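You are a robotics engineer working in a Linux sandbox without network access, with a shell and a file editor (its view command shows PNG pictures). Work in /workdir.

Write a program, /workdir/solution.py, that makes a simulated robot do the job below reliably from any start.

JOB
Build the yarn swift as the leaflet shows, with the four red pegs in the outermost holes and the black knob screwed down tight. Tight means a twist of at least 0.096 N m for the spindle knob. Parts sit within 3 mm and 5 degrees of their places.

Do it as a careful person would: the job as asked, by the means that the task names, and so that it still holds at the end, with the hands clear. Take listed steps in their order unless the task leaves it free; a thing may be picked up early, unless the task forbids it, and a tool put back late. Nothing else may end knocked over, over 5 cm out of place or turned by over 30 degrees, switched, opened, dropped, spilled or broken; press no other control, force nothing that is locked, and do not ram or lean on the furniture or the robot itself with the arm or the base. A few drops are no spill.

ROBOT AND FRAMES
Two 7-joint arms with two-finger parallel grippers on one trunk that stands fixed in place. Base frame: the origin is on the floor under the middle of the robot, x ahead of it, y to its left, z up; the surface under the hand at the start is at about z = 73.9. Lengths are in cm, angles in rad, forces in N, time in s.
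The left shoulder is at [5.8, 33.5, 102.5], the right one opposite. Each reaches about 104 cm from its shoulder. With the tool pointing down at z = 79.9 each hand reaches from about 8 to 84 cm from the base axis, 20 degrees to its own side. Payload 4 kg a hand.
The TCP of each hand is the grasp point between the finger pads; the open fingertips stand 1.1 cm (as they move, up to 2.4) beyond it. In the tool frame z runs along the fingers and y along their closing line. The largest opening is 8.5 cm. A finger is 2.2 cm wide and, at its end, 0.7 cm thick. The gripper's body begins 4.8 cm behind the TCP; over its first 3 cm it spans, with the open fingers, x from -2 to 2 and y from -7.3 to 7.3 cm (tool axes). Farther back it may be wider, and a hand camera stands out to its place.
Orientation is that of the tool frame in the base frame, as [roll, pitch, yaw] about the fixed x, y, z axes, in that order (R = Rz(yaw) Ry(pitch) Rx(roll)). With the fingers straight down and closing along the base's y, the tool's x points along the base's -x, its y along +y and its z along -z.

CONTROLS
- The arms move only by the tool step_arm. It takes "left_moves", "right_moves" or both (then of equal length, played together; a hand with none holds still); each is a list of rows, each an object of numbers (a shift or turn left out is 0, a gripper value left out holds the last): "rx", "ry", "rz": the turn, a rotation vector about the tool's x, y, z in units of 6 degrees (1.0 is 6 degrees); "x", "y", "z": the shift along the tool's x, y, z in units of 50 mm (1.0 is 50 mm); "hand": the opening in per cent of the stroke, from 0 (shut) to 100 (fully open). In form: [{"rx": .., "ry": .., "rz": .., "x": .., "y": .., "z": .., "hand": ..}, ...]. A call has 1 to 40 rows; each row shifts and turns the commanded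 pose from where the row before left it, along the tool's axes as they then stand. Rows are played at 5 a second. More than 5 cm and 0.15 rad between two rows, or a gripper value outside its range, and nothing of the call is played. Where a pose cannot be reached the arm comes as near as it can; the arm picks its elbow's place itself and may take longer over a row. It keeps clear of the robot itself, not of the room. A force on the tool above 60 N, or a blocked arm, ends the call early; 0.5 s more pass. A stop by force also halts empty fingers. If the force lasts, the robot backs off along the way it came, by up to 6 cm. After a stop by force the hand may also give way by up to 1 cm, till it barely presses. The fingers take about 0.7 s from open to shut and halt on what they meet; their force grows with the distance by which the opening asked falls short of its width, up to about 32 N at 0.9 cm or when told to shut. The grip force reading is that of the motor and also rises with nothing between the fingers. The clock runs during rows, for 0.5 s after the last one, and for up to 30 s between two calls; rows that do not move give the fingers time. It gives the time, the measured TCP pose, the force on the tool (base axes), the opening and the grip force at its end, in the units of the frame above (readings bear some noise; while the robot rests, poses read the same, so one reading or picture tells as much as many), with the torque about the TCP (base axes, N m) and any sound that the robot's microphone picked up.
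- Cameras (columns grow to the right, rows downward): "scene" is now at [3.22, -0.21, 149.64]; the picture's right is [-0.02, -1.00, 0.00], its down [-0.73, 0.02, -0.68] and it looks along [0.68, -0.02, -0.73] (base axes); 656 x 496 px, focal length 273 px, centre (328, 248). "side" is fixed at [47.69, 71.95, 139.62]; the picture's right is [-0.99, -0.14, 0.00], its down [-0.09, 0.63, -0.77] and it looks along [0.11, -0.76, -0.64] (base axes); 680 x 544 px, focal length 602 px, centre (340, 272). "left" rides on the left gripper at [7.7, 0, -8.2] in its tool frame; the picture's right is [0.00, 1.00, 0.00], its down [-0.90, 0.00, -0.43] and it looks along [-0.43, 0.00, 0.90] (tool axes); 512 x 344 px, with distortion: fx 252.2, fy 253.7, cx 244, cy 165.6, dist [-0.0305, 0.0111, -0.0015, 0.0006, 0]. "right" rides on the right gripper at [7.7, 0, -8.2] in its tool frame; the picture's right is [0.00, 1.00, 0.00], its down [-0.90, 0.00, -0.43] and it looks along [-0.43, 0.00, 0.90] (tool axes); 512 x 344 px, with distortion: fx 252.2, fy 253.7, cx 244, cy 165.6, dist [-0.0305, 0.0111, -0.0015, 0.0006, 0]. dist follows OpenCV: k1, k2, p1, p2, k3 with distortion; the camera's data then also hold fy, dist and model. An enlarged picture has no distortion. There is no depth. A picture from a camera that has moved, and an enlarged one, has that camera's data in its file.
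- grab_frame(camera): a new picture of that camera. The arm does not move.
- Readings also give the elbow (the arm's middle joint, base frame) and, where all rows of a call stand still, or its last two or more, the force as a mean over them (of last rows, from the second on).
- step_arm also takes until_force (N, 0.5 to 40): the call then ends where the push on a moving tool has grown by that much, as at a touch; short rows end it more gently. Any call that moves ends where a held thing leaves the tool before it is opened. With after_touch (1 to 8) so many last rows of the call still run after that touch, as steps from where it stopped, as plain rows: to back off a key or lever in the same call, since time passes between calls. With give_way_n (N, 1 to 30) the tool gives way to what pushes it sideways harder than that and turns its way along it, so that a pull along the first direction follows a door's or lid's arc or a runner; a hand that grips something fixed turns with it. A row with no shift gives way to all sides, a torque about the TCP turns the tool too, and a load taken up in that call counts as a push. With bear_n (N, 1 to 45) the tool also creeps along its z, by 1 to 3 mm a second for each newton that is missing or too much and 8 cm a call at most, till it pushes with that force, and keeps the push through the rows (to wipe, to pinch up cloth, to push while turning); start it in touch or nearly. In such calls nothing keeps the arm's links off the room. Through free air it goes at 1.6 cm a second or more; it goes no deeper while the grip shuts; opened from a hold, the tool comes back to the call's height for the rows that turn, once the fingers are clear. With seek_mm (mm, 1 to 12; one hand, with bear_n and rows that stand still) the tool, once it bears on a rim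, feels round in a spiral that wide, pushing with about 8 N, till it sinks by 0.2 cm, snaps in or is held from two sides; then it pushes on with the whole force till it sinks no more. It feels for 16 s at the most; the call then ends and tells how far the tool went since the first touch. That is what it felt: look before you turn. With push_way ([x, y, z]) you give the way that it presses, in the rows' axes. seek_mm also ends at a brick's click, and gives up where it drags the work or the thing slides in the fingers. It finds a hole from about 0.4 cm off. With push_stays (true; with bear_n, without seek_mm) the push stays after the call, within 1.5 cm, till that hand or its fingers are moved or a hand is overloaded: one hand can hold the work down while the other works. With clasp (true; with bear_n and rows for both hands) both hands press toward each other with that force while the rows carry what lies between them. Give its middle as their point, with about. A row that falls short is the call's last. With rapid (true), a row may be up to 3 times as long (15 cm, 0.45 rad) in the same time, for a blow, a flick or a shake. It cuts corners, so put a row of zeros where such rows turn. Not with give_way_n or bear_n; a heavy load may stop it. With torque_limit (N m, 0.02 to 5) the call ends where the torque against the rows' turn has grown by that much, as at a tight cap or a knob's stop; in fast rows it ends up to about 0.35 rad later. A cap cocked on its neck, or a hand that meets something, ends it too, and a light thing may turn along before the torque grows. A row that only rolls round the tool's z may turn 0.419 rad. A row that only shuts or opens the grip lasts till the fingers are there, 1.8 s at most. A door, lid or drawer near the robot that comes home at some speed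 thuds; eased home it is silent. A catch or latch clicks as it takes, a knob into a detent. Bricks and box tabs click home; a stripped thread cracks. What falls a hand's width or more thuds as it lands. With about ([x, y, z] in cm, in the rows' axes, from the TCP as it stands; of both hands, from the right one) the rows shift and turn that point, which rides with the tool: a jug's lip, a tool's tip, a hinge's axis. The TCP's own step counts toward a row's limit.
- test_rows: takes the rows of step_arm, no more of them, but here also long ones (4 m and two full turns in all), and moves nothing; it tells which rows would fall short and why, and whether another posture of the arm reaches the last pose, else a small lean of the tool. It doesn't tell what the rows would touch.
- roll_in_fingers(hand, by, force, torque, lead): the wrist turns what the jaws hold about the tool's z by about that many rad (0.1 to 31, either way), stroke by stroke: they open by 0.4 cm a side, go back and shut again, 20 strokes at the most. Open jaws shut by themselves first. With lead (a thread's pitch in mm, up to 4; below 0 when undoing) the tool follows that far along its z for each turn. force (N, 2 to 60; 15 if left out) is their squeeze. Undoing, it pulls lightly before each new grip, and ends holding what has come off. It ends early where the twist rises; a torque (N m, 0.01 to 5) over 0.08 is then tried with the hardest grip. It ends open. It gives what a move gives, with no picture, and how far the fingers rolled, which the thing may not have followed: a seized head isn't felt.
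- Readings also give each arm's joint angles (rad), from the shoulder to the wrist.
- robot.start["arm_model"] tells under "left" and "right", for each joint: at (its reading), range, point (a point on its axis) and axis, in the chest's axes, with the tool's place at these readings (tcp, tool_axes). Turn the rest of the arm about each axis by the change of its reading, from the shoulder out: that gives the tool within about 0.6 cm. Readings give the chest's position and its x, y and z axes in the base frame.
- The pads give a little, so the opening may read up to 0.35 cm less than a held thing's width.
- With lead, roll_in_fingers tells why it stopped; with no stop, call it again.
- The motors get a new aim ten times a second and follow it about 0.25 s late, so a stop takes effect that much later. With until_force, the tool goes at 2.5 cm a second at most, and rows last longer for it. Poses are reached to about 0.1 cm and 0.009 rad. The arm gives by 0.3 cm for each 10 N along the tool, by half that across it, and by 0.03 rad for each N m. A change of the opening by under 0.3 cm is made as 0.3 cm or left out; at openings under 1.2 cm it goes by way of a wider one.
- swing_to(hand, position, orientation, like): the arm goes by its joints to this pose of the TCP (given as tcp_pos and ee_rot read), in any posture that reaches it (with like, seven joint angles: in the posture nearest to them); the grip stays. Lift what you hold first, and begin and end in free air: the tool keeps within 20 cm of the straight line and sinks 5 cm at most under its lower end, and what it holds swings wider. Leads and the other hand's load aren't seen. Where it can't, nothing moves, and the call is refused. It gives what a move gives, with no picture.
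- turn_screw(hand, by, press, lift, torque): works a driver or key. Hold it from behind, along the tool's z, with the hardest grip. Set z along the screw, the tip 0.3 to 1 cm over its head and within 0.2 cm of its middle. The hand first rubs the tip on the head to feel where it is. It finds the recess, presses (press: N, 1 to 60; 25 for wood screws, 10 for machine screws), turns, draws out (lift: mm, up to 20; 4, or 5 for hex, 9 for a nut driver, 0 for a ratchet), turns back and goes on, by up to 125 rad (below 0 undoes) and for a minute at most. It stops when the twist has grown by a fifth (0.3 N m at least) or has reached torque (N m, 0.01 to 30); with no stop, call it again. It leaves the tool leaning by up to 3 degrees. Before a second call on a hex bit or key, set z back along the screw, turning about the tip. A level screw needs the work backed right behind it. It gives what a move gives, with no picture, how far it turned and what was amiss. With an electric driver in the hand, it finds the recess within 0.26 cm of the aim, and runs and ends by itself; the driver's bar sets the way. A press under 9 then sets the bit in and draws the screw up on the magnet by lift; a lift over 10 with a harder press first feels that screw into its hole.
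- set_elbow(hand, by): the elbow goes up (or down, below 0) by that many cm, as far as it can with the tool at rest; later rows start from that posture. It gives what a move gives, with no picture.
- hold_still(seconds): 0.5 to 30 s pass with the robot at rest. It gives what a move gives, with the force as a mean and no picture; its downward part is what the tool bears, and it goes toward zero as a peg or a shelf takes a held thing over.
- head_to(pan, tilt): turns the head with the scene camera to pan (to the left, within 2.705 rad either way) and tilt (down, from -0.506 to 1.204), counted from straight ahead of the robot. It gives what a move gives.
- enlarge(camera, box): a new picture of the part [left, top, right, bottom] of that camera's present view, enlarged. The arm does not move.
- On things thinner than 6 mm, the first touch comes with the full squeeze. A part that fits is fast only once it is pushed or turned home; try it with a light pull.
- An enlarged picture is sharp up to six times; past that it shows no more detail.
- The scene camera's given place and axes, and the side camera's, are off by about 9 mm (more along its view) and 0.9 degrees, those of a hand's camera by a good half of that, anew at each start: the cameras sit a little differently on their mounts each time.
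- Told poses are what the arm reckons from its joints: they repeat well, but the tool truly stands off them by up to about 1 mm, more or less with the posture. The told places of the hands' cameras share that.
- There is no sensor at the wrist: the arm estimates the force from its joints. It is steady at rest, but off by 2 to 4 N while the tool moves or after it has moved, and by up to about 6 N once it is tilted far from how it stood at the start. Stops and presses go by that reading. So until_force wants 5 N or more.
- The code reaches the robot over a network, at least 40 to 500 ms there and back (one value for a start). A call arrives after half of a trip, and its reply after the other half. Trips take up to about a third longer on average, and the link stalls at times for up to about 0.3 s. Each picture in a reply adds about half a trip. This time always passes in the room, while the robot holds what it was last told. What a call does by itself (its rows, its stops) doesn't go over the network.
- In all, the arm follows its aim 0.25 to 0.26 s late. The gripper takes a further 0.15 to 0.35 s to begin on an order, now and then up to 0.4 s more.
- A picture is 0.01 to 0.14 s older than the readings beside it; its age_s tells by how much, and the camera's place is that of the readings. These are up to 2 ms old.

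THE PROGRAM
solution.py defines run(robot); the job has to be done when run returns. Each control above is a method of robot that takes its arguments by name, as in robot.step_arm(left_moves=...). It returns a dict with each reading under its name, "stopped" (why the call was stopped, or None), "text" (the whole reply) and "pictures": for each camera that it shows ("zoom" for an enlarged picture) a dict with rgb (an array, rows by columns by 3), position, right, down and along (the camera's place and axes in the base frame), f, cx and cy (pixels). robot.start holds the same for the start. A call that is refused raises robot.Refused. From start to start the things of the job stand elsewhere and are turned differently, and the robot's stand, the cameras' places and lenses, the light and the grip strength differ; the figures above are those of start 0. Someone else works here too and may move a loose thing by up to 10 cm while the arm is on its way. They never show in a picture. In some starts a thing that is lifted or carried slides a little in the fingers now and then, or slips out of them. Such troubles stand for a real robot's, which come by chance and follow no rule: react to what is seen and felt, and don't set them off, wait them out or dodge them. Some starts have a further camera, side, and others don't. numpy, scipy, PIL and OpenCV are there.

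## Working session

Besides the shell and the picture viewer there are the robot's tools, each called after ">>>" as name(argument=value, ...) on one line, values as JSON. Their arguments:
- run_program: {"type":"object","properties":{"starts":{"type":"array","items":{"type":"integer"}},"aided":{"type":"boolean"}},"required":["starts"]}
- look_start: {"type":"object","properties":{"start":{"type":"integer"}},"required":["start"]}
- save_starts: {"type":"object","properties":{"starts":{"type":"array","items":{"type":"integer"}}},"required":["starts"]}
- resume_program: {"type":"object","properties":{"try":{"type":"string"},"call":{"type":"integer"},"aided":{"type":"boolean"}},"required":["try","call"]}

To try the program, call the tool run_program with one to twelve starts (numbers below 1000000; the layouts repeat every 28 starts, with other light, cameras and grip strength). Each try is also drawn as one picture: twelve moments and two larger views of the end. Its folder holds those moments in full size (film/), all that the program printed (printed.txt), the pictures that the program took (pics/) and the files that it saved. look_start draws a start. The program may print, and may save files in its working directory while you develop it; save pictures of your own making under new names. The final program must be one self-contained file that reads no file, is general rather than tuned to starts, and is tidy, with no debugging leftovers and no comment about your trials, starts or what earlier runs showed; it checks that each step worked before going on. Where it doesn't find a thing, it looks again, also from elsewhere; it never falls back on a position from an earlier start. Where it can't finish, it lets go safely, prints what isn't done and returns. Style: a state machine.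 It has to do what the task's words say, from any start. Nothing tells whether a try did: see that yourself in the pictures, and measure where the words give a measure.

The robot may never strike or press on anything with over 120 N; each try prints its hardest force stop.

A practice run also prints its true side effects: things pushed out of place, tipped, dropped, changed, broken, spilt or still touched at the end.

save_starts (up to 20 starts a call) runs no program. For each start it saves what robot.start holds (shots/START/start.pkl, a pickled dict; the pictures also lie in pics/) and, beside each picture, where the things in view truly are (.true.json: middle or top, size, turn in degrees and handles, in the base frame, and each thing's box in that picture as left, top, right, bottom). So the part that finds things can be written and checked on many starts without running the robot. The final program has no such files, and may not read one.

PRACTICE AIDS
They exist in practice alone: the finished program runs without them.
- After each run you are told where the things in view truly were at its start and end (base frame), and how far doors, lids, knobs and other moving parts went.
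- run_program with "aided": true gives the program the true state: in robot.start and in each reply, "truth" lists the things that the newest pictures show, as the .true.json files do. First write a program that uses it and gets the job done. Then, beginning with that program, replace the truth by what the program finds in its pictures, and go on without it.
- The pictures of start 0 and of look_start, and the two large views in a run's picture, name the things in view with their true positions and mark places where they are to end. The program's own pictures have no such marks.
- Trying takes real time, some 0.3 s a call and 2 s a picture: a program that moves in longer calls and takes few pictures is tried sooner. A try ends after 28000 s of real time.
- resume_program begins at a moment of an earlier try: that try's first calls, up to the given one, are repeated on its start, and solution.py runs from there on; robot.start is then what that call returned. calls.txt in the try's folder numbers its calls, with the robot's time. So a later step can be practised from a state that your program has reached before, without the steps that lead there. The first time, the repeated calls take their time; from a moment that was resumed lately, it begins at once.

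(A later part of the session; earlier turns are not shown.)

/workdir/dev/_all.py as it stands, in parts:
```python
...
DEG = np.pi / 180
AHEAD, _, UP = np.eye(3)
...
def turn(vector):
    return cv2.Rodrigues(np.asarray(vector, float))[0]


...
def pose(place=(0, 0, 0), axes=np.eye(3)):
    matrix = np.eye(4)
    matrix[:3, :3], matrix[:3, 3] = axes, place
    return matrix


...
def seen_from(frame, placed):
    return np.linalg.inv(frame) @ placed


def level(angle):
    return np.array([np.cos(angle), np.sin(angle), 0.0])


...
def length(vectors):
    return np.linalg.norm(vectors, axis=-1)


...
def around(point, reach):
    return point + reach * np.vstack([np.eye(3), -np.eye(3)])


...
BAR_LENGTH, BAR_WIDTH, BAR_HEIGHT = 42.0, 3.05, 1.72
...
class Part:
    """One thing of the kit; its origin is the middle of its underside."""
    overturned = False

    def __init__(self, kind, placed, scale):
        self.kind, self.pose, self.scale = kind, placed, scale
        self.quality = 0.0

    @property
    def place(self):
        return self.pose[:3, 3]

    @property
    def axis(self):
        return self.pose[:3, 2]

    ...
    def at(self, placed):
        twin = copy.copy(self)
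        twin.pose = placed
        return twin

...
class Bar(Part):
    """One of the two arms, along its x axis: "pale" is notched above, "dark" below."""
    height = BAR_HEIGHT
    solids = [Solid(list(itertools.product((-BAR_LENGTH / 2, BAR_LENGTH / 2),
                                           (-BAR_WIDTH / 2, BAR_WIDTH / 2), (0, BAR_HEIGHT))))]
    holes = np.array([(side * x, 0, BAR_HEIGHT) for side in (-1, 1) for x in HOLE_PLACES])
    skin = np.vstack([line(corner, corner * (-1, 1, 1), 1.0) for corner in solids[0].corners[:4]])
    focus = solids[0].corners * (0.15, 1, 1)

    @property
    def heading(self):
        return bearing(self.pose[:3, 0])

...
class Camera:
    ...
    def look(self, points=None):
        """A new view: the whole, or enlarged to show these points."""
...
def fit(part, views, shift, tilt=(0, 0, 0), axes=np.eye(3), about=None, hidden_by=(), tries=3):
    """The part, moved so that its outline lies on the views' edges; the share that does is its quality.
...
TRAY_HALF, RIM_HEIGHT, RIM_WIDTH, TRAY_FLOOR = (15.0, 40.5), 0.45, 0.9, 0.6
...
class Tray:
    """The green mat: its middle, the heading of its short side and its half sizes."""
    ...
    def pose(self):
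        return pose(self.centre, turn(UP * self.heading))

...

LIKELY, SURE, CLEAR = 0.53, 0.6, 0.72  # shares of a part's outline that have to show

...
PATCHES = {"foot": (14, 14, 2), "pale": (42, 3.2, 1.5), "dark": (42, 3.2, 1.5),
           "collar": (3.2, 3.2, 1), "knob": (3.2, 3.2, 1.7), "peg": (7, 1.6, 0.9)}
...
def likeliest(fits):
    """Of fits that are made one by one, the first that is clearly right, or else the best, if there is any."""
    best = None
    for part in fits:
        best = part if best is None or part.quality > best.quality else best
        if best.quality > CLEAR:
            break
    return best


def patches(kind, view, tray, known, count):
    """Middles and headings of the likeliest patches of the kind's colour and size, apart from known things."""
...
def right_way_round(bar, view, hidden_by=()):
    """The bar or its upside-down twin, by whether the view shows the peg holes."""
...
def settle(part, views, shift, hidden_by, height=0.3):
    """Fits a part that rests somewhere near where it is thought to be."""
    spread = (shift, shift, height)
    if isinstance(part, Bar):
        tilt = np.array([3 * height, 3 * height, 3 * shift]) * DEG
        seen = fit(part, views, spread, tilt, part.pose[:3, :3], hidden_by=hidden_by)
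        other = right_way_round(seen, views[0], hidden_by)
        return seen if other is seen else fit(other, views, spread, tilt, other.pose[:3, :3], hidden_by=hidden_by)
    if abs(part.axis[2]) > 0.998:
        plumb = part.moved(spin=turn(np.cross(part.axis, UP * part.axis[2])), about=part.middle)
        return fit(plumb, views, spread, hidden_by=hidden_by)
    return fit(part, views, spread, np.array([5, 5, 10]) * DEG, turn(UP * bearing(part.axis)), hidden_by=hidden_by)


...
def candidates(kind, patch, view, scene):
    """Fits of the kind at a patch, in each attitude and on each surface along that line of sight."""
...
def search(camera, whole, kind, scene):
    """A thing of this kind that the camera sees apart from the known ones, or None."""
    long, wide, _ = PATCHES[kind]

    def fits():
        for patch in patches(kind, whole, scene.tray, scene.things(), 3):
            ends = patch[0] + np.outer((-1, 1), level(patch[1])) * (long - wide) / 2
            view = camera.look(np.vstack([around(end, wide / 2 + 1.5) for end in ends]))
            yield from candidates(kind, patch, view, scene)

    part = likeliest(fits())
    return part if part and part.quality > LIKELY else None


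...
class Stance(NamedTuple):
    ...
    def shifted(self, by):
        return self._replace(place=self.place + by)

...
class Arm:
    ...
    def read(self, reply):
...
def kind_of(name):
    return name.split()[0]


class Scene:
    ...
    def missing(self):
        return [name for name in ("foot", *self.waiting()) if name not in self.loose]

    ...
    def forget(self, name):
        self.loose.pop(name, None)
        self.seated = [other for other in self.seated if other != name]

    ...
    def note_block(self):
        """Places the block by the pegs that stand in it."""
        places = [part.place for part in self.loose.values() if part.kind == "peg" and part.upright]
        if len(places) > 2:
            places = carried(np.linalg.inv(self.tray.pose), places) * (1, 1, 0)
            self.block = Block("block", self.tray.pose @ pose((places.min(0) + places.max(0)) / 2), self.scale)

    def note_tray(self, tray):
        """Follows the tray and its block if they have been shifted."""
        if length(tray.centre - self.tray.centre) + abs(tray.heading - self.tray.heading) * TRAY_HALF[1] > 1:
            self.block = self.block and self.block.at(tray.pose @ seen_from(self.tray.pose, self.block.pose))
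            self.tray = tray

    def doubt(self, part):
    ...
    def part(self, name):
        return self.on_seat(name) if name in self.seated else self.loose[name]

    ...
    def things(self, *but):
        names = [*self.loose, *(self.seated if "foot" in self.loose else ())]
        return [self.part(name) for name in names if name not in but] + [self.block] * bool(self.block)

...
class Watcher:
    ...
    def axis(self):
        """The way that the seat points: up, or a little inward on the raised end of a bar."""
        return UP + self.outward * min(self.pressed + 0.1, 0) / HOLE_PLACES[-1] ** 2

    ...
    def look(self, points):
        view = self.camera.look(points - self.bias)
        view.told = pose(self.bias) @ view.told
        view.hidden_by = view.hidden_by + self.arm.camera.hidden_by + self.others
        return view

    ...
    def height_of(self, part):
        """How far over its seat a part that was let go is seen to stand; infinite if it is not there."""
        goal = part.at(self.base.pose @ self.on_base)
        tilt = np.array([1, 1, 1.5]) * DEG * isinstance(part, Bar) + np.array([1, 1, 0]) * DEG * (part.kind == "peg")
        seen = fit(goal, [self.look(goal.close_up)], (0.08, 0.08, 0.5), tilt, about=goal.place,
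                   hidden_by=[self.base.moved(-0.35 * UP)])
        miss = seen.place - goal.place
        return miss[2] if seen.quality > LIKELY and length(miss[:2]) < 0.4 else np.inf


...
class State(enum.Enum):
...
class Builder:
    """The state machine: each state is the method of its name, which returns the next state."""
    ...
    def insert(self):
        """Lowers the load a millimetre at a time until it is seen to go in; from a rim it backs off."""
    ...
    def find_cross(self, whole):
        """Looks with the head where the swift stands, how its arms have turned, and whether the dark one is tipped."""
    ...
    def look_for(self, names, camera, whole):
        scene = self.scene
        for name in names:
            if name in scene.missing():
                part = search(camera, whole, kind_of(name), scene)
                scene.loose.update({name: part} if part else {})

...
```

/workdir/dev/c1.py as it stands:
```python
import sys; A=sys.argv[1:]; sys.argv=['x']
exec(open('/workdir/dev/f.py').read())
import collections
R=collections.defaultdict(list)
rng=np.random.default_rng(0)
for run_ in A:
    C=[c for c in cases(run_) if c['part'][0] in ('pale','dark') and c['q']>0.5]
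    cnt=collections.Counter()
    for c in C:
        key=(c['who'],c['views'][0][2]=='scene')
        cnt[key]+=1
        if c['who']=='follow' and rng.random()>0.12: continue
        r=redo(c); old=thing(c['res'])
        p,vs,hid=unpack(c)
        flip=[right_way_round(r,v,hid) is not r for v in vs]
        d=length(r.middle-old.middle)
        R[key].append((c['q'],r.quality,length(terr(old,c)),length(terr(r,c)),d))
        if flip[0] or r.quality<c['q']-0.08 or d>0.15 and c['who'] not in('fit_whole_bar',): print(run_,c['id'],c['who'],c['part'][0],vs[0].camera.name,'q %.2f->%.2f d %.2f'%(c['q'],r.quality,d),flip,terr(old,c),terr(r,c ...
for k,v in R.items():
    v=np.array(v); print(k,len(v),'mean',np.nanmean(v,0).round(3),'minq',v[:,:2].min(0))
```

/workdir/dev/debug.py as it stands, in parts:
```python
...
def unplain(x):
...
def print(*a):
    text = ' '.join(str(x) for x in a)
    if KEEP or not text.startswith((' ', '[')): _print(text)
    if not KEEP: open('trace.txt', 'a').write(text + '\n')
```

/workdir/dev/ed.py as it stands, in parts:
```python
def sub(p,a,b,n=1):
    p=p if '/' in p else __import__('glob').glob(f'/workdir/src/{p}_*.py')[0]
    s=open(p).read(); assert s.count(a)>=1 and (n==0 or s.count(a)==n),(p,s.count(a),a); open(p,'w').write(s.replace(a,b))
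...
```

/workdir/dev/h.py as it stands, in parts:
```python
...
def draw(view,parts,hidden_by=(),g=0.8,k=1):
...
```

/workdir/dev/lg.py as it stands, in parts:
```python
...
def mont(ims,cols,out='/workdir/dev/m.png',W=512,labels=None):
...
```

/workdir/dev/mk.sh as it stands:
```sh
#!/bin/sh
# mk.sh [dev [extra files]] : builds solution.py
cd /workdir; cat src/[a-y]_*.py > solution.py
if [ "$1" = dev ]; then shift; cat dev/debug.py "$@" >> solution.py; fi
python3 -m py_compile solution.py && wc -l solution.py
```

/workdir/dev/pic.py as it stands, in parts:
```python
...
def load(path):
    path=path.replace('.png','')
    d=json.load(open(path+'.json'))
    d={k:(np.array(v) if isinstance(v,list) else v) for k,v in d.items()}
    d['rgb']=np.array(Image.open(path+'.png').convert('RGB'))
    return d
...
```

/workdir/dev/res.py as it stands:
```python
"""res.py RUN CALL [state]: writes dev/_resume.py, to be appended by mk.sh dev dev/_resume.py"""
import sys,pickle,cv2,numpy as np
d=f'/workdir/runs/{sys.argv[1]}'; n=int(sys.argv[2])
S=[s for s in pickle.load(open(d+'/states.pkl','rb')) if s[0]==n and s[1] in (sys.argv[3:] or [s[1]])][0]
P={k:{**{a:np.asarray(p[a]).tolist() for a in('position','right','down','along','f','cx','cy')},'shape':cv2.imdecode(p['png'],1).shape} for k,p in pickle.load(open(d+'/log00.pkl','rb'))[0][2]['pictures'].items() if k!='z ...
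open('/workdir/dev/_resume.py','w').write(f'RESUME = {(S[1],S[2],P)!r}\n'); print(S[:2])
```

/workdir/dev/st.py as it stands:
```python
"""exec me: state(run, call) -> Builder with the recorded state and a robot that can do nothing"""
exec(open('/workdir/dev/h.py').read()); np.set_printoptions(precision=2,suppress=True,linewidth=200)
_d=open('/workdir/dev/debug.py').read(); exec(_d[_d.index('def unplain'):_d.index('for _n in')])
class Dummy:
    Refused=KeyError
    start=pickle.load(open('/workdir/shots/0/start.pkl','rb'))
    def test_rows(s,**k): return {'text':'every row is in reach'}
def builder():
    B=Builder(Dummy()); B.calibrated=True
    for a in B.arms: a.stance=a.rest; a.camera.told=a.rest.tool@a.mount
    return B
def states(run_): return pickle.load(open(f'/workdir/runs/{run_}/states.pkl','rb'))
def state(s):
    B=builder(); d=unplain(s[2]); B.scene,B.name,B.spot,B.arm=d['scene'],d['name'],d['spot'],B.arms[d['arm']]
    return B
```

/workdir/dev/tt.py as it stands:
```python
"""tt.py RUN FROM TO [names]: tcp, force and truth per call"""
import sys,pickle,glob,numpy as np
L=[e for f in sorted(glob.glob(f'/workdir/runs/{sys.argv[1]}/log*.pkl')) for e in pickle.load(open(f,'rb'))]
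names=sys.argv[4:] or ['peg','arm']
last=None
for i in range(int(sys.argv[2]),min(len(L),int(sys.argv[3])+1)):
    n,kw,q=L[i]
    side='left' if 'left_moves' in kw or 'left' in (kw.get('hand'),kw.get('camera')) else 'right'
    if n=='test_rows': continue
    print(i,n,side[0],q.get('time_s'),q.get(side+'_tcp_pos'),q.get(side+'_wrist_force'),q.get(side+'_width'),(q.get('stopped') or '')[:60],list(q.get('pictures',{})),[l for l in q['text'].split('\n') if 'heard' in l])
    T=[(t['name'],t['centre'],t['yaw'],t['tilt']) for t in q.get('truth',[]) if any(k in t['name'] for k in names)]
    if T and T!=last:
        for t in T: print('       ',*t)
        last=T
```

```bash
cd /workdir && cat > dev/c2.py <<'EOF'
"""c2.py RUN [calls]: replays the head's part of recorded surveys with the present source"""
import sys; A=sys.argv[1:]; sys.argv=['x']
exec(open('/workdir/dev/st.py').read())
import functools
@functools.lru_cache(3)
def chunk(run_,k): return pickle.load(open(f'/workdir/runs/{run_}/log{k:02d}.pkl','rb'))
def entry(run_,n): return chunk(run_,n//150)[n%150]
class Replay:
    def __init__(s,run_,a,b):
        s.E=[]
        for n in range(a,b):
            try: e=entry(run_,n)
            except Exception: break
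            if e[0]=='enlarge' and e[1]['camera']=='scene': s.E.append(e)
    def enlarge(s,camera,box):
        def score(e):
            b=e[1]['box']; i=max(0,min(b[2],box[2])-max(b[0],box[0]))*max(0,min(b[3],box[3])-max(b[1],box[1])); a=(box[2]-box[0])*(box[3]-box[1]); c=(b[2]-b[0])*(b[3]-b[1])
            return (i/a)**3*i/c
        e=max(s.E,key=score); s.score=score(e); s.truth=e[2].get('truth',[])
        p=e[2]['pictures']['zoom']; return {'pictures':{'zoom':{**p,'rgb':cv2.imdecode(p['png'],1)}}}
def te(r,truth):
    ts=[t for t in truth if r.kind in t['name']]
    if not ts: return None
    t=min(ts,key=lambda t:length(r.middle-t['centre'])); return r.middle-t['centre'],t['tilt'],round(np.degrees(np.arccos(min(1,r.axis[2]))),1)
if __name__=='__main__':
  ims=[];lb=[]
  for run_ in [a for a in A if 'start' in a]:
    S=states(run_); want=[int(a) for a in A if a.isdigit()]
    for s,nx in zip(S,S[1:]+[(S[-1][0]+60,)]):
        if s[1]!='survey' or want and s[0] not in want: continue
        B=state(s); d=unplain(s[2]); B.head.error=d['head']; R=B.head.robot=Replay(run_,s[0],nx[0]+1)
        if not R.E: continue
        whole=B.head.look(); T=R.truth
        try: t=Tray(whole,B.scene.tray.centre[2]); out=f'tray {length(t.centre-B.scene.tray.centre):.2f} {(t.heading-B.scene.tray.heading)*40:.2f}'
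        except Setback as x: out=str(x)
        first=[x for x in S if x[1]=='choose'][0]; S0=state(first).scene; S0.note_block(); B.scene.block=S0.block
        if 'tray' not in A:
          if out.startswith('tray'): B.scene.note_tray(t)
          if 'pale' in B.scene.seated and 'foot' in B.scene.loose:
            try: B.find_cross(whole); out+=f" cross {te(B.scene.part('pale'),T)}"
            except Setback as x: out+=' cross: '+str(x)
          for name in B.scene.missing():
            t0=time.time(); B.look_for([name],B.head,whole); p=B.scene.loose.get(name)
            out+=f'\n    {name}: '+(f'q{p.quality:.2f} {te(p,T)}' if p else 'NONE')+f' {time.time()-t0:.1f}s pic{R.score:.2f}'
            if p and 'v' in A: ims.append(draw(B.head.look(p.shape),[p],B.scene.things(name))); lb.append(f'{run_} {s[0]} {name}')
        print(run_,s[0],out,flush=True)
  if ims: mont(ims,min(3,len(ims)),W=640,labels=lb)
EOF
grep -n "SURVEY\|INJ\|not found" runs/027_start9/trace.txt | head -12;  grep -n "SURVEY\|INJ\|not found" runs/027_start10/trace.txt | head -12; (timeout 500 python3 dev/c2.py 026_start0 026_start1 026_start11 026_start33 026_start30 tray > /tmp/a.txt 2>&1 &) ; timeout 500 python3 dev/c2.py 027_start4 027_start15 tray | awk '{print $2,$4,$5,$6}' | tr '\n' ';'; sleep 20;  awk '{print $2,$4,$5,$6}' /tmp/a.txt | tr '\n' ';'
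```

```text
34:[52] t=83.0 SURVEY foot left
48:INJECTED DROP foot at [68.03 22.86 82.07] call 74
64:[98] t=149.8 SURVEY foot left spot [68.33 23.53 73.72] axis [0. 0. 1.]
71:INJECTED DROP collar at [69.91  6.26 84.59] call 124
74:[128] t=192.5 SURVEY collar right
102:[197] t=265.3 SURVEY collar left
110:INJECTED DROP pale at [62.56 29.33 85.77] call 225
113:[229] t=311.1 SURVEY pale left
114:survey: not found: pale
116:[244] t=324.0 SURVEY pale left
117:survey: not found: pale
119:[286] t=365.7 SURVEY pale left
34:[55] t=78.8 SURVEY foot left
48:INJECTED DROP foot at [69.5  -1.73 82.83] call 78
68:[107] t=139.1 SURVEY foot right spot [70.58 -3.48 74.56] axis [0. 0. 1.]
78:[141] t=178.8 SURVEY foot right spot [63.96  9.02 74.56] axis [0. 0. 1.]
105:[208] t=243.3 SURVEY collar right
113:INJECTED DROP pale at [62.59 12.03 86.21] call 238
116:[242] t=289.2 SURVEY pale left
125:[264] t=312.5 SURVEY pale left
134:[275] t=318.1 SURVEY pale left
140:[285] t=322.7 SURVEY pale left
146:[295] t=327.1 SURVEY pale left
152:[305] t=331.7 SURVEY pale left
55 0.09 -0.12 ;95 1.09 0.39 ;130 1.07 0.44 ;161 1.07 0.41 ;235 1.07 0.42 ;308 1.14 0.30 ;381 1.16 0.25 ;451 1.25 0.16 ;481 1.25 0.16 ;538 1.17 0.28 ;589 33.47 0.42 ;596 33.47 0.42 ;600 33.47 0.41 ;604 33.48 0.40 ;608 33.47 0.39 ;612 33.48 0.41 ;616 33.48 0.41 ;620 33.48 0.40 ;624 33.48 0.40 ;628 33.47 0.40 ;632 33.47 0.39 ;636 33.48 0.41 ;640 33.47 0.42 ;644 33.48 0.41 ;648 33.47 0.40 ;652 33.47 0.40 ;656 33.48 0.40 ;660 33.47 0.40 ;664 33.48 0.41 ;668 33.48 0.41 ;672 33.48 0.40 ;52 0.06 0.10 ;79 0.14 0.21 ;146 0.24 0.33 ;164 0.03 0.09 ;193 0.03 0.07 ;272 0.03 0.07 ;345 0.12 0.21 ;376 0.19 0.27 ;402 0.05 0.10 ;451 0.16 0.25 ;487 0.10 0.17 ;558 0.10 0.16 ;588 0.12 0.21 ;673 0.12 0.17 ;700 0.08 0.15 ;798 0.12 0.21 ;890 0.11 0.16 ;912 4.24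 1.24 ;931 4.13 1.04 ;958 4.23 1.24 ;970 4.19 1.13 ;983 4.14 1.02 ;996 4.22 1.24 ;1012 4.19 1.10 ;1032 4.14 1.02 ;1052 4.22 1.24 ;1072 4.23 1.24 ;1092 4.20 1.12 ;1112 4.20 1.12 ;1131 4.20 1.12 ;1151 4.14 1.02 ;1170 4.15 1.02 ;1190 4.20 1.12 ;1209 4.19 1.12 ;1228 4.14 1.02 ;1247 4.26 1.28 ;1266 4.19 1.12 ;1286 4.14 1.04 ;1305 4.18 1.12 ;1324 4.19 1.12 ;55 0.14 0.18 ;87 0.07 0.06 ;157 0.10 0.11 ;231 0.13 0.14 ;302 0.14 0.16 ;376 0.14 0.16 ;406 0.14 0.16 ;491 0.14 0.16 ;587 0.04 0.03 ;674 0.14 0.16 ;775 0.14 0.16 ;55 0.04 0.02 ;84 0.07 0.07 ;149 0.07 0.07 ;221 0.04 0.02 ;294 0.02 -0.04 ;318 0.05 -0.04 ;386 0.08 0.07 ;415 0.12 0.07 ;552 0.09 0.07 ;641 0.05 0.00 ;741 0.08 0.05 ;829 0.02 -0.04 ;55 0.05 -0.07 ;120 0.06 0.08 ;194 0.03 -0.02 ;267 0.01 -0.03 ;343 0.04 -0.04 ;371 0.04 -0.04 ;462 0.03 -0.06 ;558 0.02 -0.03 ;655 0.02 -0.04 ;755 0.02 -0.03 ;55 0.01 0.00 ;83 0.04 0.05 ;153 0.11 -0.09 ;226 0.11 -0.14 ;256 0.12 -0.14 ;326 0.15 -0.19 ;397 0.16 -0.19 ;426 0.14 -0.16 ;524 0.15 -0.19 ;605 0.15 -0.18 ;713 0.14 -0.18 ;803 0.12 -0.15 ;55 0.03 -0.01 ;82 0.05 -0.01 ;150 0.03 -0.01 ;221 0.01 0.00 ;291 0.04 0.00 ;363 0.03 0.00 ;392 0.04 0.02 ;478 0.04 0.01 ;683 0.02 0.02 ;867 0.03 -0.01 ;973 0.02 0.02 ;1016 0.17 -0.10 ;1068 0.14 -0.12 ;1088 0.16 -0.10 ;1107 0.31 0.10 ;1209 0.16 -0.10 ;1313 0.17 -0.10 ;1400 0.16 -0.10 ;1516 0.16 -0.10 ;1607 0.14 -0.15 ;1710 0.15 -0.13 ;1834 0.14 -0.15 ;1932 0.34 0.02 ;1939 0.40 0.10 ;1963 0.40 0.10 ;1970 0.34 0.02 ;1974 0.41 0.10 ;1978 0.48 0.21 ;1982 0.48 0.21 ;1986 0.49 0.21 ;1990 0.48 0.21 ;1994 0.41 0.10 ;1998 0.40 0.10 ;2002 0.41 0.10 ;
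```

```bash
cd /workdir && (timeout 560 python3 dev/c2.py 027_start0 027_start1 027_start12 027_start18 027_start19 > /tmp/a.txt 2>&1 &) ; timeout 200 python3 dev/c2.py 027_start9 027_start10 229 242 v; cp dev/m.png dev/m0.png; timeout 300 python3 dev/c2.py 027_start4 027_start15 451 481 538 890 912 931 v; cat /tmp/a.txt | grep -B1 '^   \|cross:' | cut -c1-150
```

```text
027_start9 229 tray 0.07 0.05
    pale: q0.77 (array([ 2.53, -0.8 , -1.89]), 102, np.float64(163.2)) 0.8s pic0.68
027_start10 242 tray 0.36 -0.39
027_start4 451 tray 1.25 0.16 cross (array([-0.08,  0.04,  0.08]), 0, np.float64(0.0))
027_start4 481 tray 1.25 0.16 cross (array([-0.17, -0.18,  0.02]), 0, np.float64(0.0))
027_start4 538 tray 1.17 0.28 cross (array([-0.05, -0.08, -0.01]), 0, np.float64(0.0))
027_start15 451 tray 0.16 0.25 cross (array([-0.11,  0.13, -0.08]), 0, np.float64(0.0))
027_start15 890 tray 0.11 0.16 cross (array([-0.09,  0.08, -0.07]), 0, np.float64(0.0))
027_start15 912 tray 4.24 1.24 cross (array([ 2.35, -2.77, -0.07]), 0, np.float64(0.0))
027_start15 931 tray 4.13 1.04 cross (array([ 2.38, -2.78, -0.07]), 0, np.float64(0.0))
027_start0 55 tray 0.11 0.14
    foot: q0.98 (array([-0.12, -0.02,  0.25]), 0, np.float64(0.0)) 0.2s pic1.00
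    collar: q0.87 (array([ 0.11, -0.09, -0.06]), 0, np.float64(0.0)) 0.1s pic1.00
    knob: q0.91 (array([ 0.07, -0.15,  0.02]), 0, np.float64(0.0)) 0.1s pic1.00
    peg 1: q0.83 (array([ 0.3 ,  0.15, -0.24]), 0, np.float64(0.0)) 0.3s pic1.00
    peg 2: q0.88 (array([ 0.23,  0.23, -0.24]), 0, np.float64(0.0)) 0.3s pic1.00
    peg 3: q0.89 (array([ 0.22,  0.2 , -0.24]), 0, np.float64(0.0)) 0.4s pic1.00
    peg 4: q0.88 (array([ 0.29,  0.11, -0.24]), 0, np.float64(0.0)) 0.4s pic1.00
--
027_start0 166 tray 0.34 0.24
    collar: q0.84 (array([ 0.09, -0.01, -0.06]), 0, np.float64(0.0)) 0.2s pic1.00
--
027_start0 418 tray 0.45 0.01 cross (array([-0.09, -0.07, -0.08]), 0, np.float64(0.0))
    knob: q0.91 (array([-0.07, -0.04,  0.08]), 180, np.float64(180.0)) 0.3s pic1.00
027_start0 448 tray 0.45 0.01 cross (array([-0.09, -0.07, -0.08]), 0, np.float64(0.0))
    knob: q0.77 (array([-0.1 ,  0.04,  0.24]), 72, np.float64(94.1)) 0.5s pic1.00
```

View /workdir/dev/m0.png

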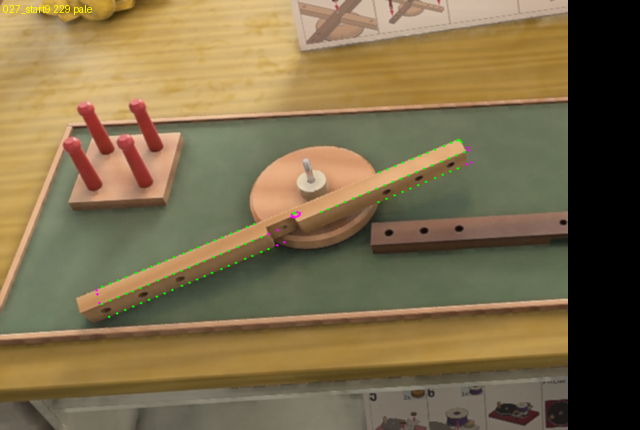

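```bash
cd /workdir && sed -n 113,135p runs/027_start10/trace.txt | cut -c1-200; python3 dev/tt.py 027_start9 229 233 pale foot; sleep 120; cat /tmp/a.txt | grep -B1 '^   \|cross:' | cut -c1-150 | grep -v "^--" | tail -n +15 | sed 's/np.float64//; s/array//g' | awk '!(/ 0, \(0.0\)/ && /q0.[789]/)' | cut -c1-110 | head -80
```

```text
INJECTED DROP pale at [62.59 12.03 86.21] call 238
line_up: the pale is not in the hand
[238] t=281.8 RECOVER pale left
[242] t=289.2 SURVEY pale left
   [247] #100 confirm s foot q0.72 moved [ 0.05  0.01 -0.06] err [ 0.05  0.1  -0.09] tilt 0.6/0
[253] t=294.7 VERIFY pale left
   [259] #107 __init__ r foot q0.70 moved [-0.04 -0.07  0.09] err [-0.04  0.02  0.06] tilt 0.6/0
   watcher 38 cm, -10 deg
   [260] #108 height_of r pale q0.19 moved [-0.02  0.   -0.06] err [8.54 2.82 2.51] tilt 0.2/176 dyaw -5.4
   => height over seat inf
verify: the pale is not seated
[260] t=304.1 RECOVER pale left
[264] t=312.5 SURVEY pale left
   [266] #109 confirm s foot q0.71 moved [ 0.04  0.01 -0.06] err [ 0.05  0.1  -0.09] tilt 0.6/0
   [267] #110 confirm s pale q0.24 moved [ 0.84 -0.89  0.06] err [9.4  2.   7.84] tilt 0.4/176 dyaw -6.9
   [274] #117 identify s pale q0.64 moved [-0.94 -0.3   0.85] err [ 0.39 -0.12 -0.36] tilt 3.3/176 dyaw 0.3
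   [274] #118 identify s pale q0.62 moved [ 0.14 -0.8  -0.08] err [ 1.14 -0.67 -0.84] tilt 0.8/176 dyaw 2.2
[274] t=312.5 CHOOSE pale left
[274] t=312.5 PUSH pale left
push: there is no way to bring the pale to its seat
[274] t=312.5 RECOVER pale left
[275] t=318.1 SURVEY pale left
   [278] #120 confirm s pale q0.63 moved [ 0.05 -0.05 -0.02] err [ 0.44 -0.17 -0.38] tilt 3.1/176 dyaw 0.4
229 step_arm l 311.1 [62.58, 29.36, 93.73] [-0.1, 0.6, -1.2] 4.16  [] []
        swift foot [68.4, 23.5, 77.2] -92.0 0
        pale swift arm [61.6, 25.5, 77.5] -65.0 102
230 step_arm l 312.6 [62.56, 29.37, 93.72] [1.7, 0.7, -2.1] 4.16  [] []
232 step_arm l 316.4 [30.06, 55.03, 105.18] [0.6, 2.8, -1.2] 4.16  [] []
233 enlarge r None None None None  ['zoom'] []
027_start0 755 tray 0.43 0.03 cross (([-0.06, -0.01, -0.05]), 0, (0.0))
    peg 2: NONE 0.2s pic1.00
027_start0 780 tray 0.41 0.03 cross (([-0.06, -0.01, -0.05]), 0, (0.0))
    peg 2: NONE 0.2s pic1.00
027_start0 1013 tray 0.43 0.03 cross (([-0.06, -0.01, -0.05]), 0, (0.0))
    peg 3: NONE 0.2s pic1.00
027_start0 1042 tray 0.39 0.11 cross (([-0.06, -0.01, -0.05]), 0, (0.0))
    peg 3: NONE 0.2s pic1.00
027_start0 1068 tray 0.39 0.11 cross (([-0.06, -0.01, -0.05]), 0, (0.0))
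    peg 3: NONE 0.2s pic1.00
027_start0 1095 tray 0.42 0.03 cross (([-0.06, -0.01, -0.05]), 0, (0.0))
    peg 3: NONE 0.2s pic1.00
027_start0 1117 tray 0.43 0.03 cross (([-0.06, -0.01, -0.05]), 0, (0.0))
    peg 3: NONE 0.2s pic1.00
027_start0 1137 tray 0.43 0.03 cross (([-0.06, -0.01, -0.05]), 0, (0.0))
    peg 3: NONE 0.2s pic1.00
027_start0 1166 tray 0.43 0.03 cross (([-0.06, -0.01, -0.05]), 0, (0.0))
    peg 3: NONE 0.2s pic1.00
027_start0 1192 tray 0.40 0.04 cross (([-0.06, -0.01, -0.05]), 0, (0.0))
    peg 3: NONE 0.2s pic1.00
027_start0 1220 tray 0.43 0.03 cross (([-0.06, -0.01, -0.05]), 0, (0.0))
    peg 3: NONE 0.2s pic1.00
027_start0 1242 tray 0.43 0.03 cross (([-0.06, -0.01, -0.05]), 0, (0.0))
    peg 3: NONE 0.2s pic1.00
027_start0 1262 tray 0.43 0.03 cross (([-0.06, -0.01, -0.05]), 0, (0.0))
    peg 3: NONE 0.2s pic1.00
027_start0 1291 tray 0.42 0.03 cross (([-0.06, -0.01, -0.05]), 0, (0.0))
    peg 3: NONE 0.2s pic1.00
027_start0 1317 tray 0.42 0.04 cross (([-0.06, -0.01, -0.05]), 0, (0.0))
    peg 3: NONE 0.2s pic1.00
027_start0 1344 tray 0.43 0.04 cross (([-0.06, -0.01, -0.05]), 0, (0.0))
    peg 3: NONE 0.2s pic1.00
027_start0 1365 tray 0.43 0.03 cross (([-0.06, -0.01, -0.05]), 0, (0.0))
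    peg 3: NONE 0.2s pic1.00
027_start0 1385 tray 0.43 0.03 cross (([-0.06, -0.01, -0.05]), 0, (0.0))
    peg 3: NONE 0.2s pic1.00
027_start1 55 tray 0.03 0.00
027_start12 52 tray 0.06 0.10
027_start18 52 tray 0.02 -0.03
027_start18 453 tray 0.02 0.01 cross (([-0.  ,  0.04, -0.07]), 0, (0.0))
    peg 1: q0.76 (([ 0.02, -0.14,  0.1 ]), 90, (92.6)) 1.2s pic0.63
027_start19 52 tray 0.00 0.00
```

```bash
cd /workdir && cat dev/ed.py && python3 - <<'EOF'
import sys; sys.path.insert(0,'dev')
from ed import *
sub('e','LIKELY, SURE, CLEAR = 0.53, 0.6, 0.72  # shares',"LIKELY, SURE, CLEAR, CLEAR_BAR = 0.53, 0.6, 0.72, 0.9  # shares")
sub('e','        if best.quality > CLEAR:','        if best.quality > (CLEAR_BAR if isinstance(best, Bar) else CLEAR):')
sub('e','''        tilt = np.array([3 * height, 3 * height, 3 * shift]) * DEG
        seen = fit(part, views, spread, tilt, part.pose[:3, :3], hidden_by=hidden_by)
        other = right_way_round(seen, views[0], hidden_by)
        return seen if other is seen else fit(other, views, spread, tilt, other.pose[:3, :3], hidden_by=hidden_by)
''','''        play = (2 * shift, shift, height), np.array([4 * height, 3 * height, 3 * shift]) * DEG, turn(UP * part.heading)
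        seen = fit(part, views, *play, hidden_by=hidden_by)
        other = right_way_round(seen, views[0], hidden_by)
        return seen if other is seen else fit(other, views, *play, hidden_by=hidden_by)
''')
sub('h','''        """Follows the tray and its block if they have been shifted."""
        if length(tray.centre - self.tray.centre) + abs(tray.heading - self.tray.heading) * TRAY_HALF[1] > 1:
            self.block = self.block and self.block.at(tray.pose @ seen_from(self.tray.pose, self.block.pose))
            self.tray = tray
''','''        """Follows the tray, with all that is on it, if it has been shifted."""
        shift, turned = tray.pose @ np.linalg.inv(self.tray.pose), tray.heading - self.tray.heading
        if length(tray.centre - self.tray.centre) + abs(turned) * TRAY_HALF[1] > 1:
            self.block = self.block and self.block.at(shift @ self.block.pose)
            self.loose = {name: part.at(shift @ part.pose) for name, part in self.loose.items()}
            self.tray, self.cross_heading = tray, self.cross_heading + turned
''')
EOF
cat > dev/c3.py <<'EOF'
import sys; A3=sys.argv[1:]; __name__='x'
exec(open('/workdir/dev/c2.py').read())
run_,n,name=A3[0],int(A3[1]),A3[2]
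S=states(run_); i=[k for k,s in enumerate(S) if s[0]==n and s[1]=='survey'][0]; s=S[i]
B=state(s); B.head.error=unplain(s[2])['head']; R=B.head.robot=Replay(run_,n,S[i+1][0]+1); whole=B.head.look(); T=R.truth
S0=state([x for x in S if x[1]=='choose'][0]).scene; S0.note_block(); B.scene.block=S0.block
B.scene.forget(name); kind=kind_of(name); long,wide,_=PATCHES[kind]; out=[]
for patch in patches(kind,whole,B.scene.tray,B.scene.things(),3):
    ends = patch[0] + np.outer((-1, 1), level(patch[1])) * (long - wide) / 2
    view = B.head.look(np.vstack([around(end, wide / 2 + 1.5) for end in ends])); print('patch',patch,R.score)
    for p in candidates(kind,patch,view,B.scene): print(f'  q{p.quality:.2f}',te(p,T)); out.append((p.quality,p,view))
out.sort(key=lambda x:-x[0])
mont([draw(v,[p],B.scene.things()) for q,p,v in out[:2]],2,W=640,labels=[f'{q:.2f}' for q,_,_ in out[:2]])
EOF
python3 dev/c3.py 027_start9 229 pale | head -16; cp dev/m.png dev/m0.png;  python3 dev/c3.py 027_start10 264 pale | head -16; python3 -c "
import cv2,numpy as np
a,b=cv2.imread('dev/m0.png'),cv2.imread('dev/m.png'); cv2.imwrite('dev/m.png',np.vstack([a,b]))"
```

```text
def sub(p,a,b,n=1):
    p=p if '/' in p else __import__('glob').glob(f'/workdir/src/{p}_*.py')[0]
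    s=open(p).read(); assert s.count(a)>=1 and (n==0 or s.count(a)==n),(p,s.count(a),a); open(p,'w').write(s.replace(a,b))
def cut(p,a,b,new=''):
    p=p if '/' in p else __import__('glob').glob(f'/workdir/src/{p}_*.py')[0]; s=open(p).read(); i=s.index(a); j=s.index(b,i); open(p,'w').write(s[:i]+new+s[j:])
patch (array([65.99, 24.89, 75.22]), np.float64(2.0952380952380953)) 0.6786370608199835
  q0.81 (array([ 1.51,  0.9 , -1.86]), 102, np.float64(162.8))
  q0.91 (array([ 0.17, -0.04, -0.08]), 102, np.float64(102.6))
  q0.82 (array([ 1.25, -0.32, -0.93]), 102, np.float64(162.0))
  q0.63 (array([-0.28, -0.45,  0.25]), 102, np.float64(154.5))
  q0.75 (array([ 1.42,  0.7 , -1.74]), 102, np.float64(102.0))
  q0.53 (array([ 0.91,  0.18, -0.6 ]), 102, np.float64(124.6))
patch (array([ 98.11, -41.52,  75.22]), np.float64(0.0761904761904762)) 0.6010155199264343
  q0.15 (array([ 38.51, -67.04,  -3.21]), 102, np.float64(176.2))
  q0.07 (array([ 36.9 , -66.87,  -2.53]), 102, np.float64(91.4))
  q0.10 (array([ 38.49, -66.57,  -2.07]), 102, np.float64(153.1))
  q0.48 (array([ 35.85, -65.92,  -1.09]), 102, np.float64(155.7))
  q0.65 (array([ 35.78, -67.26,  -2.12]), 102, np.float64(65.2))
  q0.16 (array([ 37.72, -67.6 ,  -2.13]), 102, np.float64(109.7))
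patch (array([83.44, 26.21, 75.22]), np.float64(1.6)) 0.6760185245722194
  q0.68 (array([20.7 ,  0.08, -1.89]), 102, np.float64(172.3))
patch (array([56.24,  6.32, 76.06]), np.float64(2.1333333333333337)) 0.5950679448349319
  q0.89 (array([ 0.26,  0.07, -0.35]), 176, np.float64(178.0))
  q0.93 (array([-0.07,  0.01,  0.11]), 176, np.float64(176.3))
  q0.62 (array([-0.  ,  0.12, -0.06]), 176, np.float64(104.8))
  q0.64 (array([-0.58, -0.26,  0.97]), 176, np.float64(103.6))
  q0.63 (array([-0.66, -0.3 ,  1.11]), 176, np.float64(103.6))
  q0.61 (array([ 0.85,  0.72, -0.76]), 176, np.float64(142.0))
  q0.59 (array([ 0.8 ,  0.87, -0.82]), 176, np.float64(141.5))
  q0.59 (array([-0.18, -0.67,  0.86]), 176, np.float64(167.6))
  q0.68 (array([ 0.98,  0.19, -1.1 ]), 176, np.float64(153.0))
  q0.65 (array([-0.26,  0.78, -0.08]), 176, np.float64(153.4))
  q0.65 (array([ 0.66, -0.53, -0.19]), 176, np.float64(155.0))
  q0.80 (array([-1.47, -0.71, -0.62]), 176, np.float64(63.5))
  q0.87 (array([ 0.97,  0.21, -0.22]), 176, np.float64(65.2))
  q0.87 (array([0.67, 0.17, 0.17]), 176, np.float64(65.2))
  q0.60 (array([ 1.62,  0.64, -0.93]), 176, np.float64(114.4))
```

View /workdir/dev/m.png

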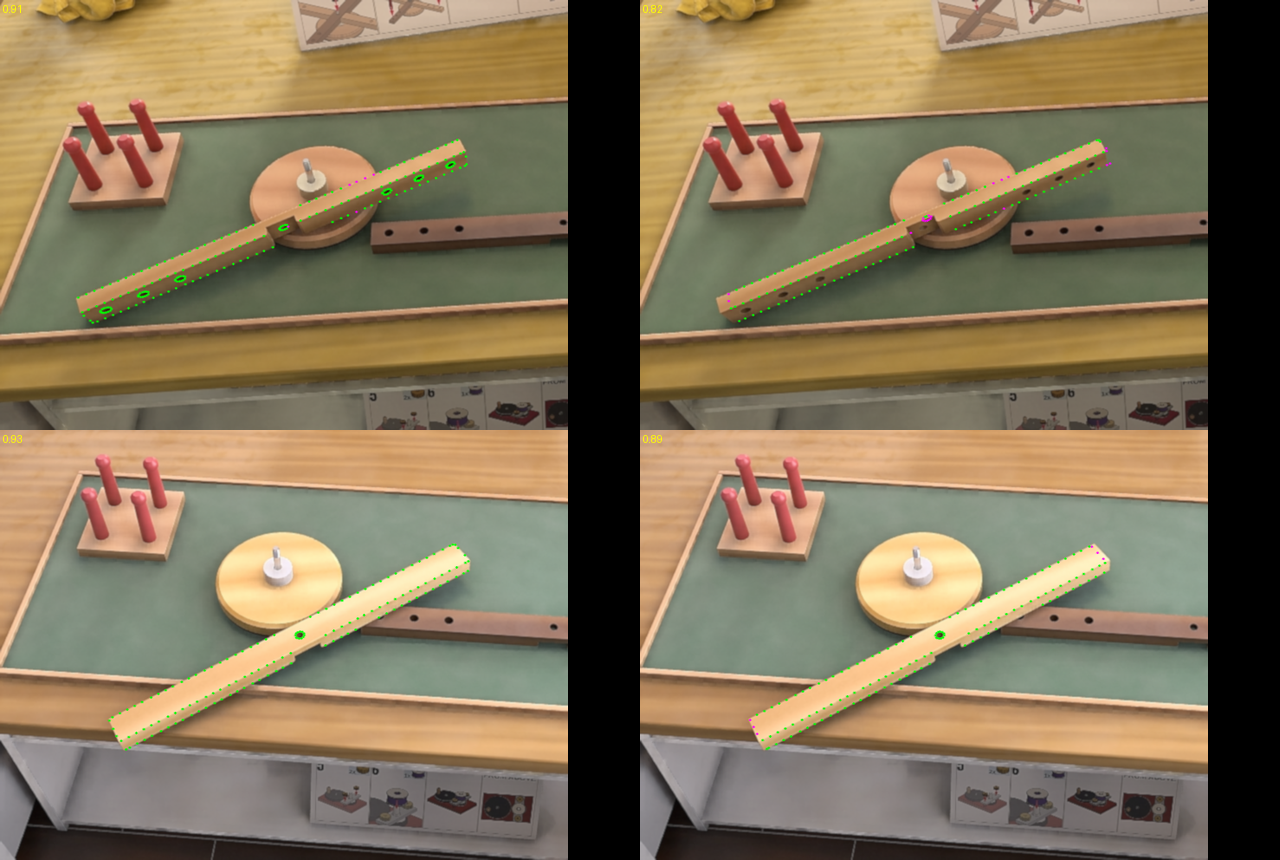

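```bash
cd /workdir && python3 - <<'EOF'
import sys; sys.path.insert(0,'dev')
from ed import *
sub('e',"LIKELY, SURE, CLEAR, CLEAR_BAR = 0.53, 0.6, 0.72, 0.9  # shares of a part's outline that have to show","SURE = 0.6  # the share of its outline that has to show of a part in its expected place")
sub('e','(CLEAR_BAR if isinstance(best, Bar) else CLEAR)','best.clear')
sub('e','part.quality > LIKELY','part.quality > part.likely')
sub('j','seen.quality > LIKELY','seen.quality > seen.likely')
sub('b','''    overturned = False
''','''    overturned = False
    likely, clear = 0.53, 0.72  # shares of its outline that have to show for it to be found, and to leave no doubt
''')
sub('b','''    height = BAR_HEIGHT
''','''    height = BAR_HEIGHT
    likely, clear = 0.7, 0.9  # other things have straight edges too
''')
EOF
grep -n "LIKELY\|CLEAR" src/*.py; timeout 300 python3 dev/c2.py 027_start15 890 912 931 958 970 v; cat /tmp/a.txt | grep -B1 '^   \|cross:' | cut -c1-150 | grep -v "^--" | sed 's/np.float64//; s/array//g' | awk '/027_start1 /{f=1} f' | awk '!(/ 0, \(0.0\)/ && /q0.[789]/)' | cut -c1-110; timeout 280 python3 dev/c2.py 027_start3 027_start6 | grep -B1 '^   \|cross:' | grep -v "^--" | sed 's/np.float64//; s/array//g' | awk '!(/ 0, \(0.0\)/ && /q0.[789]/)' | cut -c1-110 | head -40
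```

```text
027_start15 890 tray 0.11 0.16 cross (array([-0.09,  0.08, -0.07]), 0, np.float64(0.0))
027_start15 912 tray 4.24 1.24 cross (array([-0.35,  0.09, -0.07]), 0, np.float64(0.0))
027_start15 931 tray 4.13 1.04 cross (array([-0.21,  0.04, -0.07]), 0, np.float64(0.0))
027_start15 958 tray 4.23 1.24 cross (array([-0.04,  0.08, -0.08]), 0, np.float64(0.0))
027_start15 970 tray 4.19 1.13 cross (array([-0.04,  0.07, -0.08]), 0, np.float64(0.0))
027_start1 55 tray 0.03 0.00
027_start12 52 tray 0.06 0.10
027_start18 52 tray 0.02 -0.03
027_start18 453 tray 0.02 0.01 cross (([-0.  ,  0.04, -0.07]), 0, (0.0))
    peg 1: q0.76 (([ 0.02, -0.14,  0.1 ]), 90, (92.6)) 1.2s pic0.63
027_start19 52 tray 0.00 0.00
027_start3 55 tray 0.00 0.00
027_start3 226 tray 0.04 -0.08
    pale: q0.92 (([ 0.1 , -0.02, -0.09]), 7, (6.3)) 0.7s pic0.83
027_start3 329 tray 0.06 -0.10 cross (([-0.08,  0.02, -0.05]), 0, (0.0))
    dark: q0.99 (([-0.06,  0.01,  0.07]), 0, (0.8)) 0.7s pic0.82
027_start3 446 tray 0.04 -0.10 cross (([-0.08, -0.08, -0.05]), 0, (0.0))
027_start3 576 tray 0.07 -0.10 cross (([-0.12, -0.08, -0.01]), 0, (0.0))
    peg 1: q0.83 (([-0.43, -0.13,  0.17]), 90, (87.2)) 0.6s pic0.82
027_start3 867 tray 0.07 -0.12 cross (([-0.12, -0.08, -0.01]), 0, (0.0))
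    peg 4: q0.79 (([-0.25,  0.02,  0.42]), 90, (96.0)) 0.4s pic0.85
027_start6 55 tray 0.30 -0.32
027_start6 83 tray 0.30 -0.32
027_start6 509 tray 0.01 0.00 cross (([-0.06, -0.03,  0.03]), 0, (0.0))
    peg 2: q0.86 (([-0.02, -0.  ,  0.09]), 90, (87.7)) 0.6s pic0.78
027_start6 704 tray 0.01 0.00 cross (([-0.06, -0.03,  0.03]), 0, (0.0))
    peg 3: q0.69 (([ 0.03, -0.09,  0.27]), 90, (94.6)) 3.2s pic0.81
027_start6 927 tray 0.01 0.00 cross (([-0.06, -0.03,  0.03]), 0, (0.0))
    peg 4: q0.86 (([-0.02,  0.05,  0.02]), 90, (89.1)) 0.4s pic0.77
```

```bash
cd /workdir && python3 dev/res.py 027_start9 229 survey && cat > dev/x_stop.py <<'EOF'

# ---- DEV: stop once a given part is seated
_choose = Builder.choose
def _choose2(self):
    return State.END if STOP_AT in self.scene.seated else _choose(self)
Builder.choose = _choose2
MOST_SETBACKS = 5
EOF
echo "STOP_AT='pale'" > dev/_s.py; dev/mk.sh dev dev/_resume.py dev/x_stop.py dev/_s.py; sed -n 228,231p runs/027_start9/calls.txt | cut -c1-150
```

```text
(229, 'survey')
2244 solution.py
228 309.4 s step_arm
229 311.1 s step_arm
230 312.6 s step_arm
231 312.7 s test_rows
```

>>> resume_program(try="027_start9", call=229, aided=true)

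```text
start 9: the program ran to its end; ended at 559 s after 190 calls; force stops 0; side effects: none; picture: runs/028_start9/film.png
truly, at the start (base frame, cm): swift foot middle [74.4, 14.7, 77.2], turned -86.0 degrees; bearing collar middle [73.7, -16.5, 74.4], turned 155.0 degrees; pale swift arm middle [55.2, 32.4, 74.5], turned -86.0 degrees; dark swift arm middle [63.6, -4.7, 74.5], turned -86.0 degrees; red swift peg middle [70.1, 49.2, 78.2], turned -86.0 degrees; red swift peg middle [75.9, 49.5, 78.2], turned -86.0 degrees; red swift peg middle [70.5, 43.4, 78.2], turned -86.0 degrees; red swift peg middle [76.2, 43.8, 78.2], turned -86.0 degrees; spindle knob middle [71.8, -10.6, 75.1], turned 107.0 degrees
truly, at the end (base frame, cm): swift foot middle [68.4, 23.5, 77.2], turned -92.0 degrees; bearing collar middle [68.4, 23.5, 76.7], turned 158.0 degrees; pale swift arm middle [49.6, -0.4, 74.3], turned -1.0 degrees; dark swift arm middle [63.6, -4.7, 74.5], turned -86.0 degrees; red swift peg middle [70.1, 49.2, 78.2], turned -86.0 degrees; red swift peg middle [75.9, 49.5, 78.2], turned -86.0 degrees; red swift peg middle [70.5, 43.4, 78.2], turned -86.0 degrees; red swift peg middle [76.2, 43.8, 78.2], turned -86.0 degrees; spindle knob middle [71.8, -10.6, 75.1], turned 107.0 degrees
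fetch: the pale does not keep still
fetch: the pale is not in the hand
turn_over: the pale arm is not yet right side up
push: there is no way to bring the pale to its seat
push: there is no way to bring the pale to its seat
push: there is no way to bring the pale to its seat
Not done: seating the pale, seating the dark, seating the knob, seating the peg 1, seating the peg 2, seating the peg 3, seating the peg 4, tightening the knob
```

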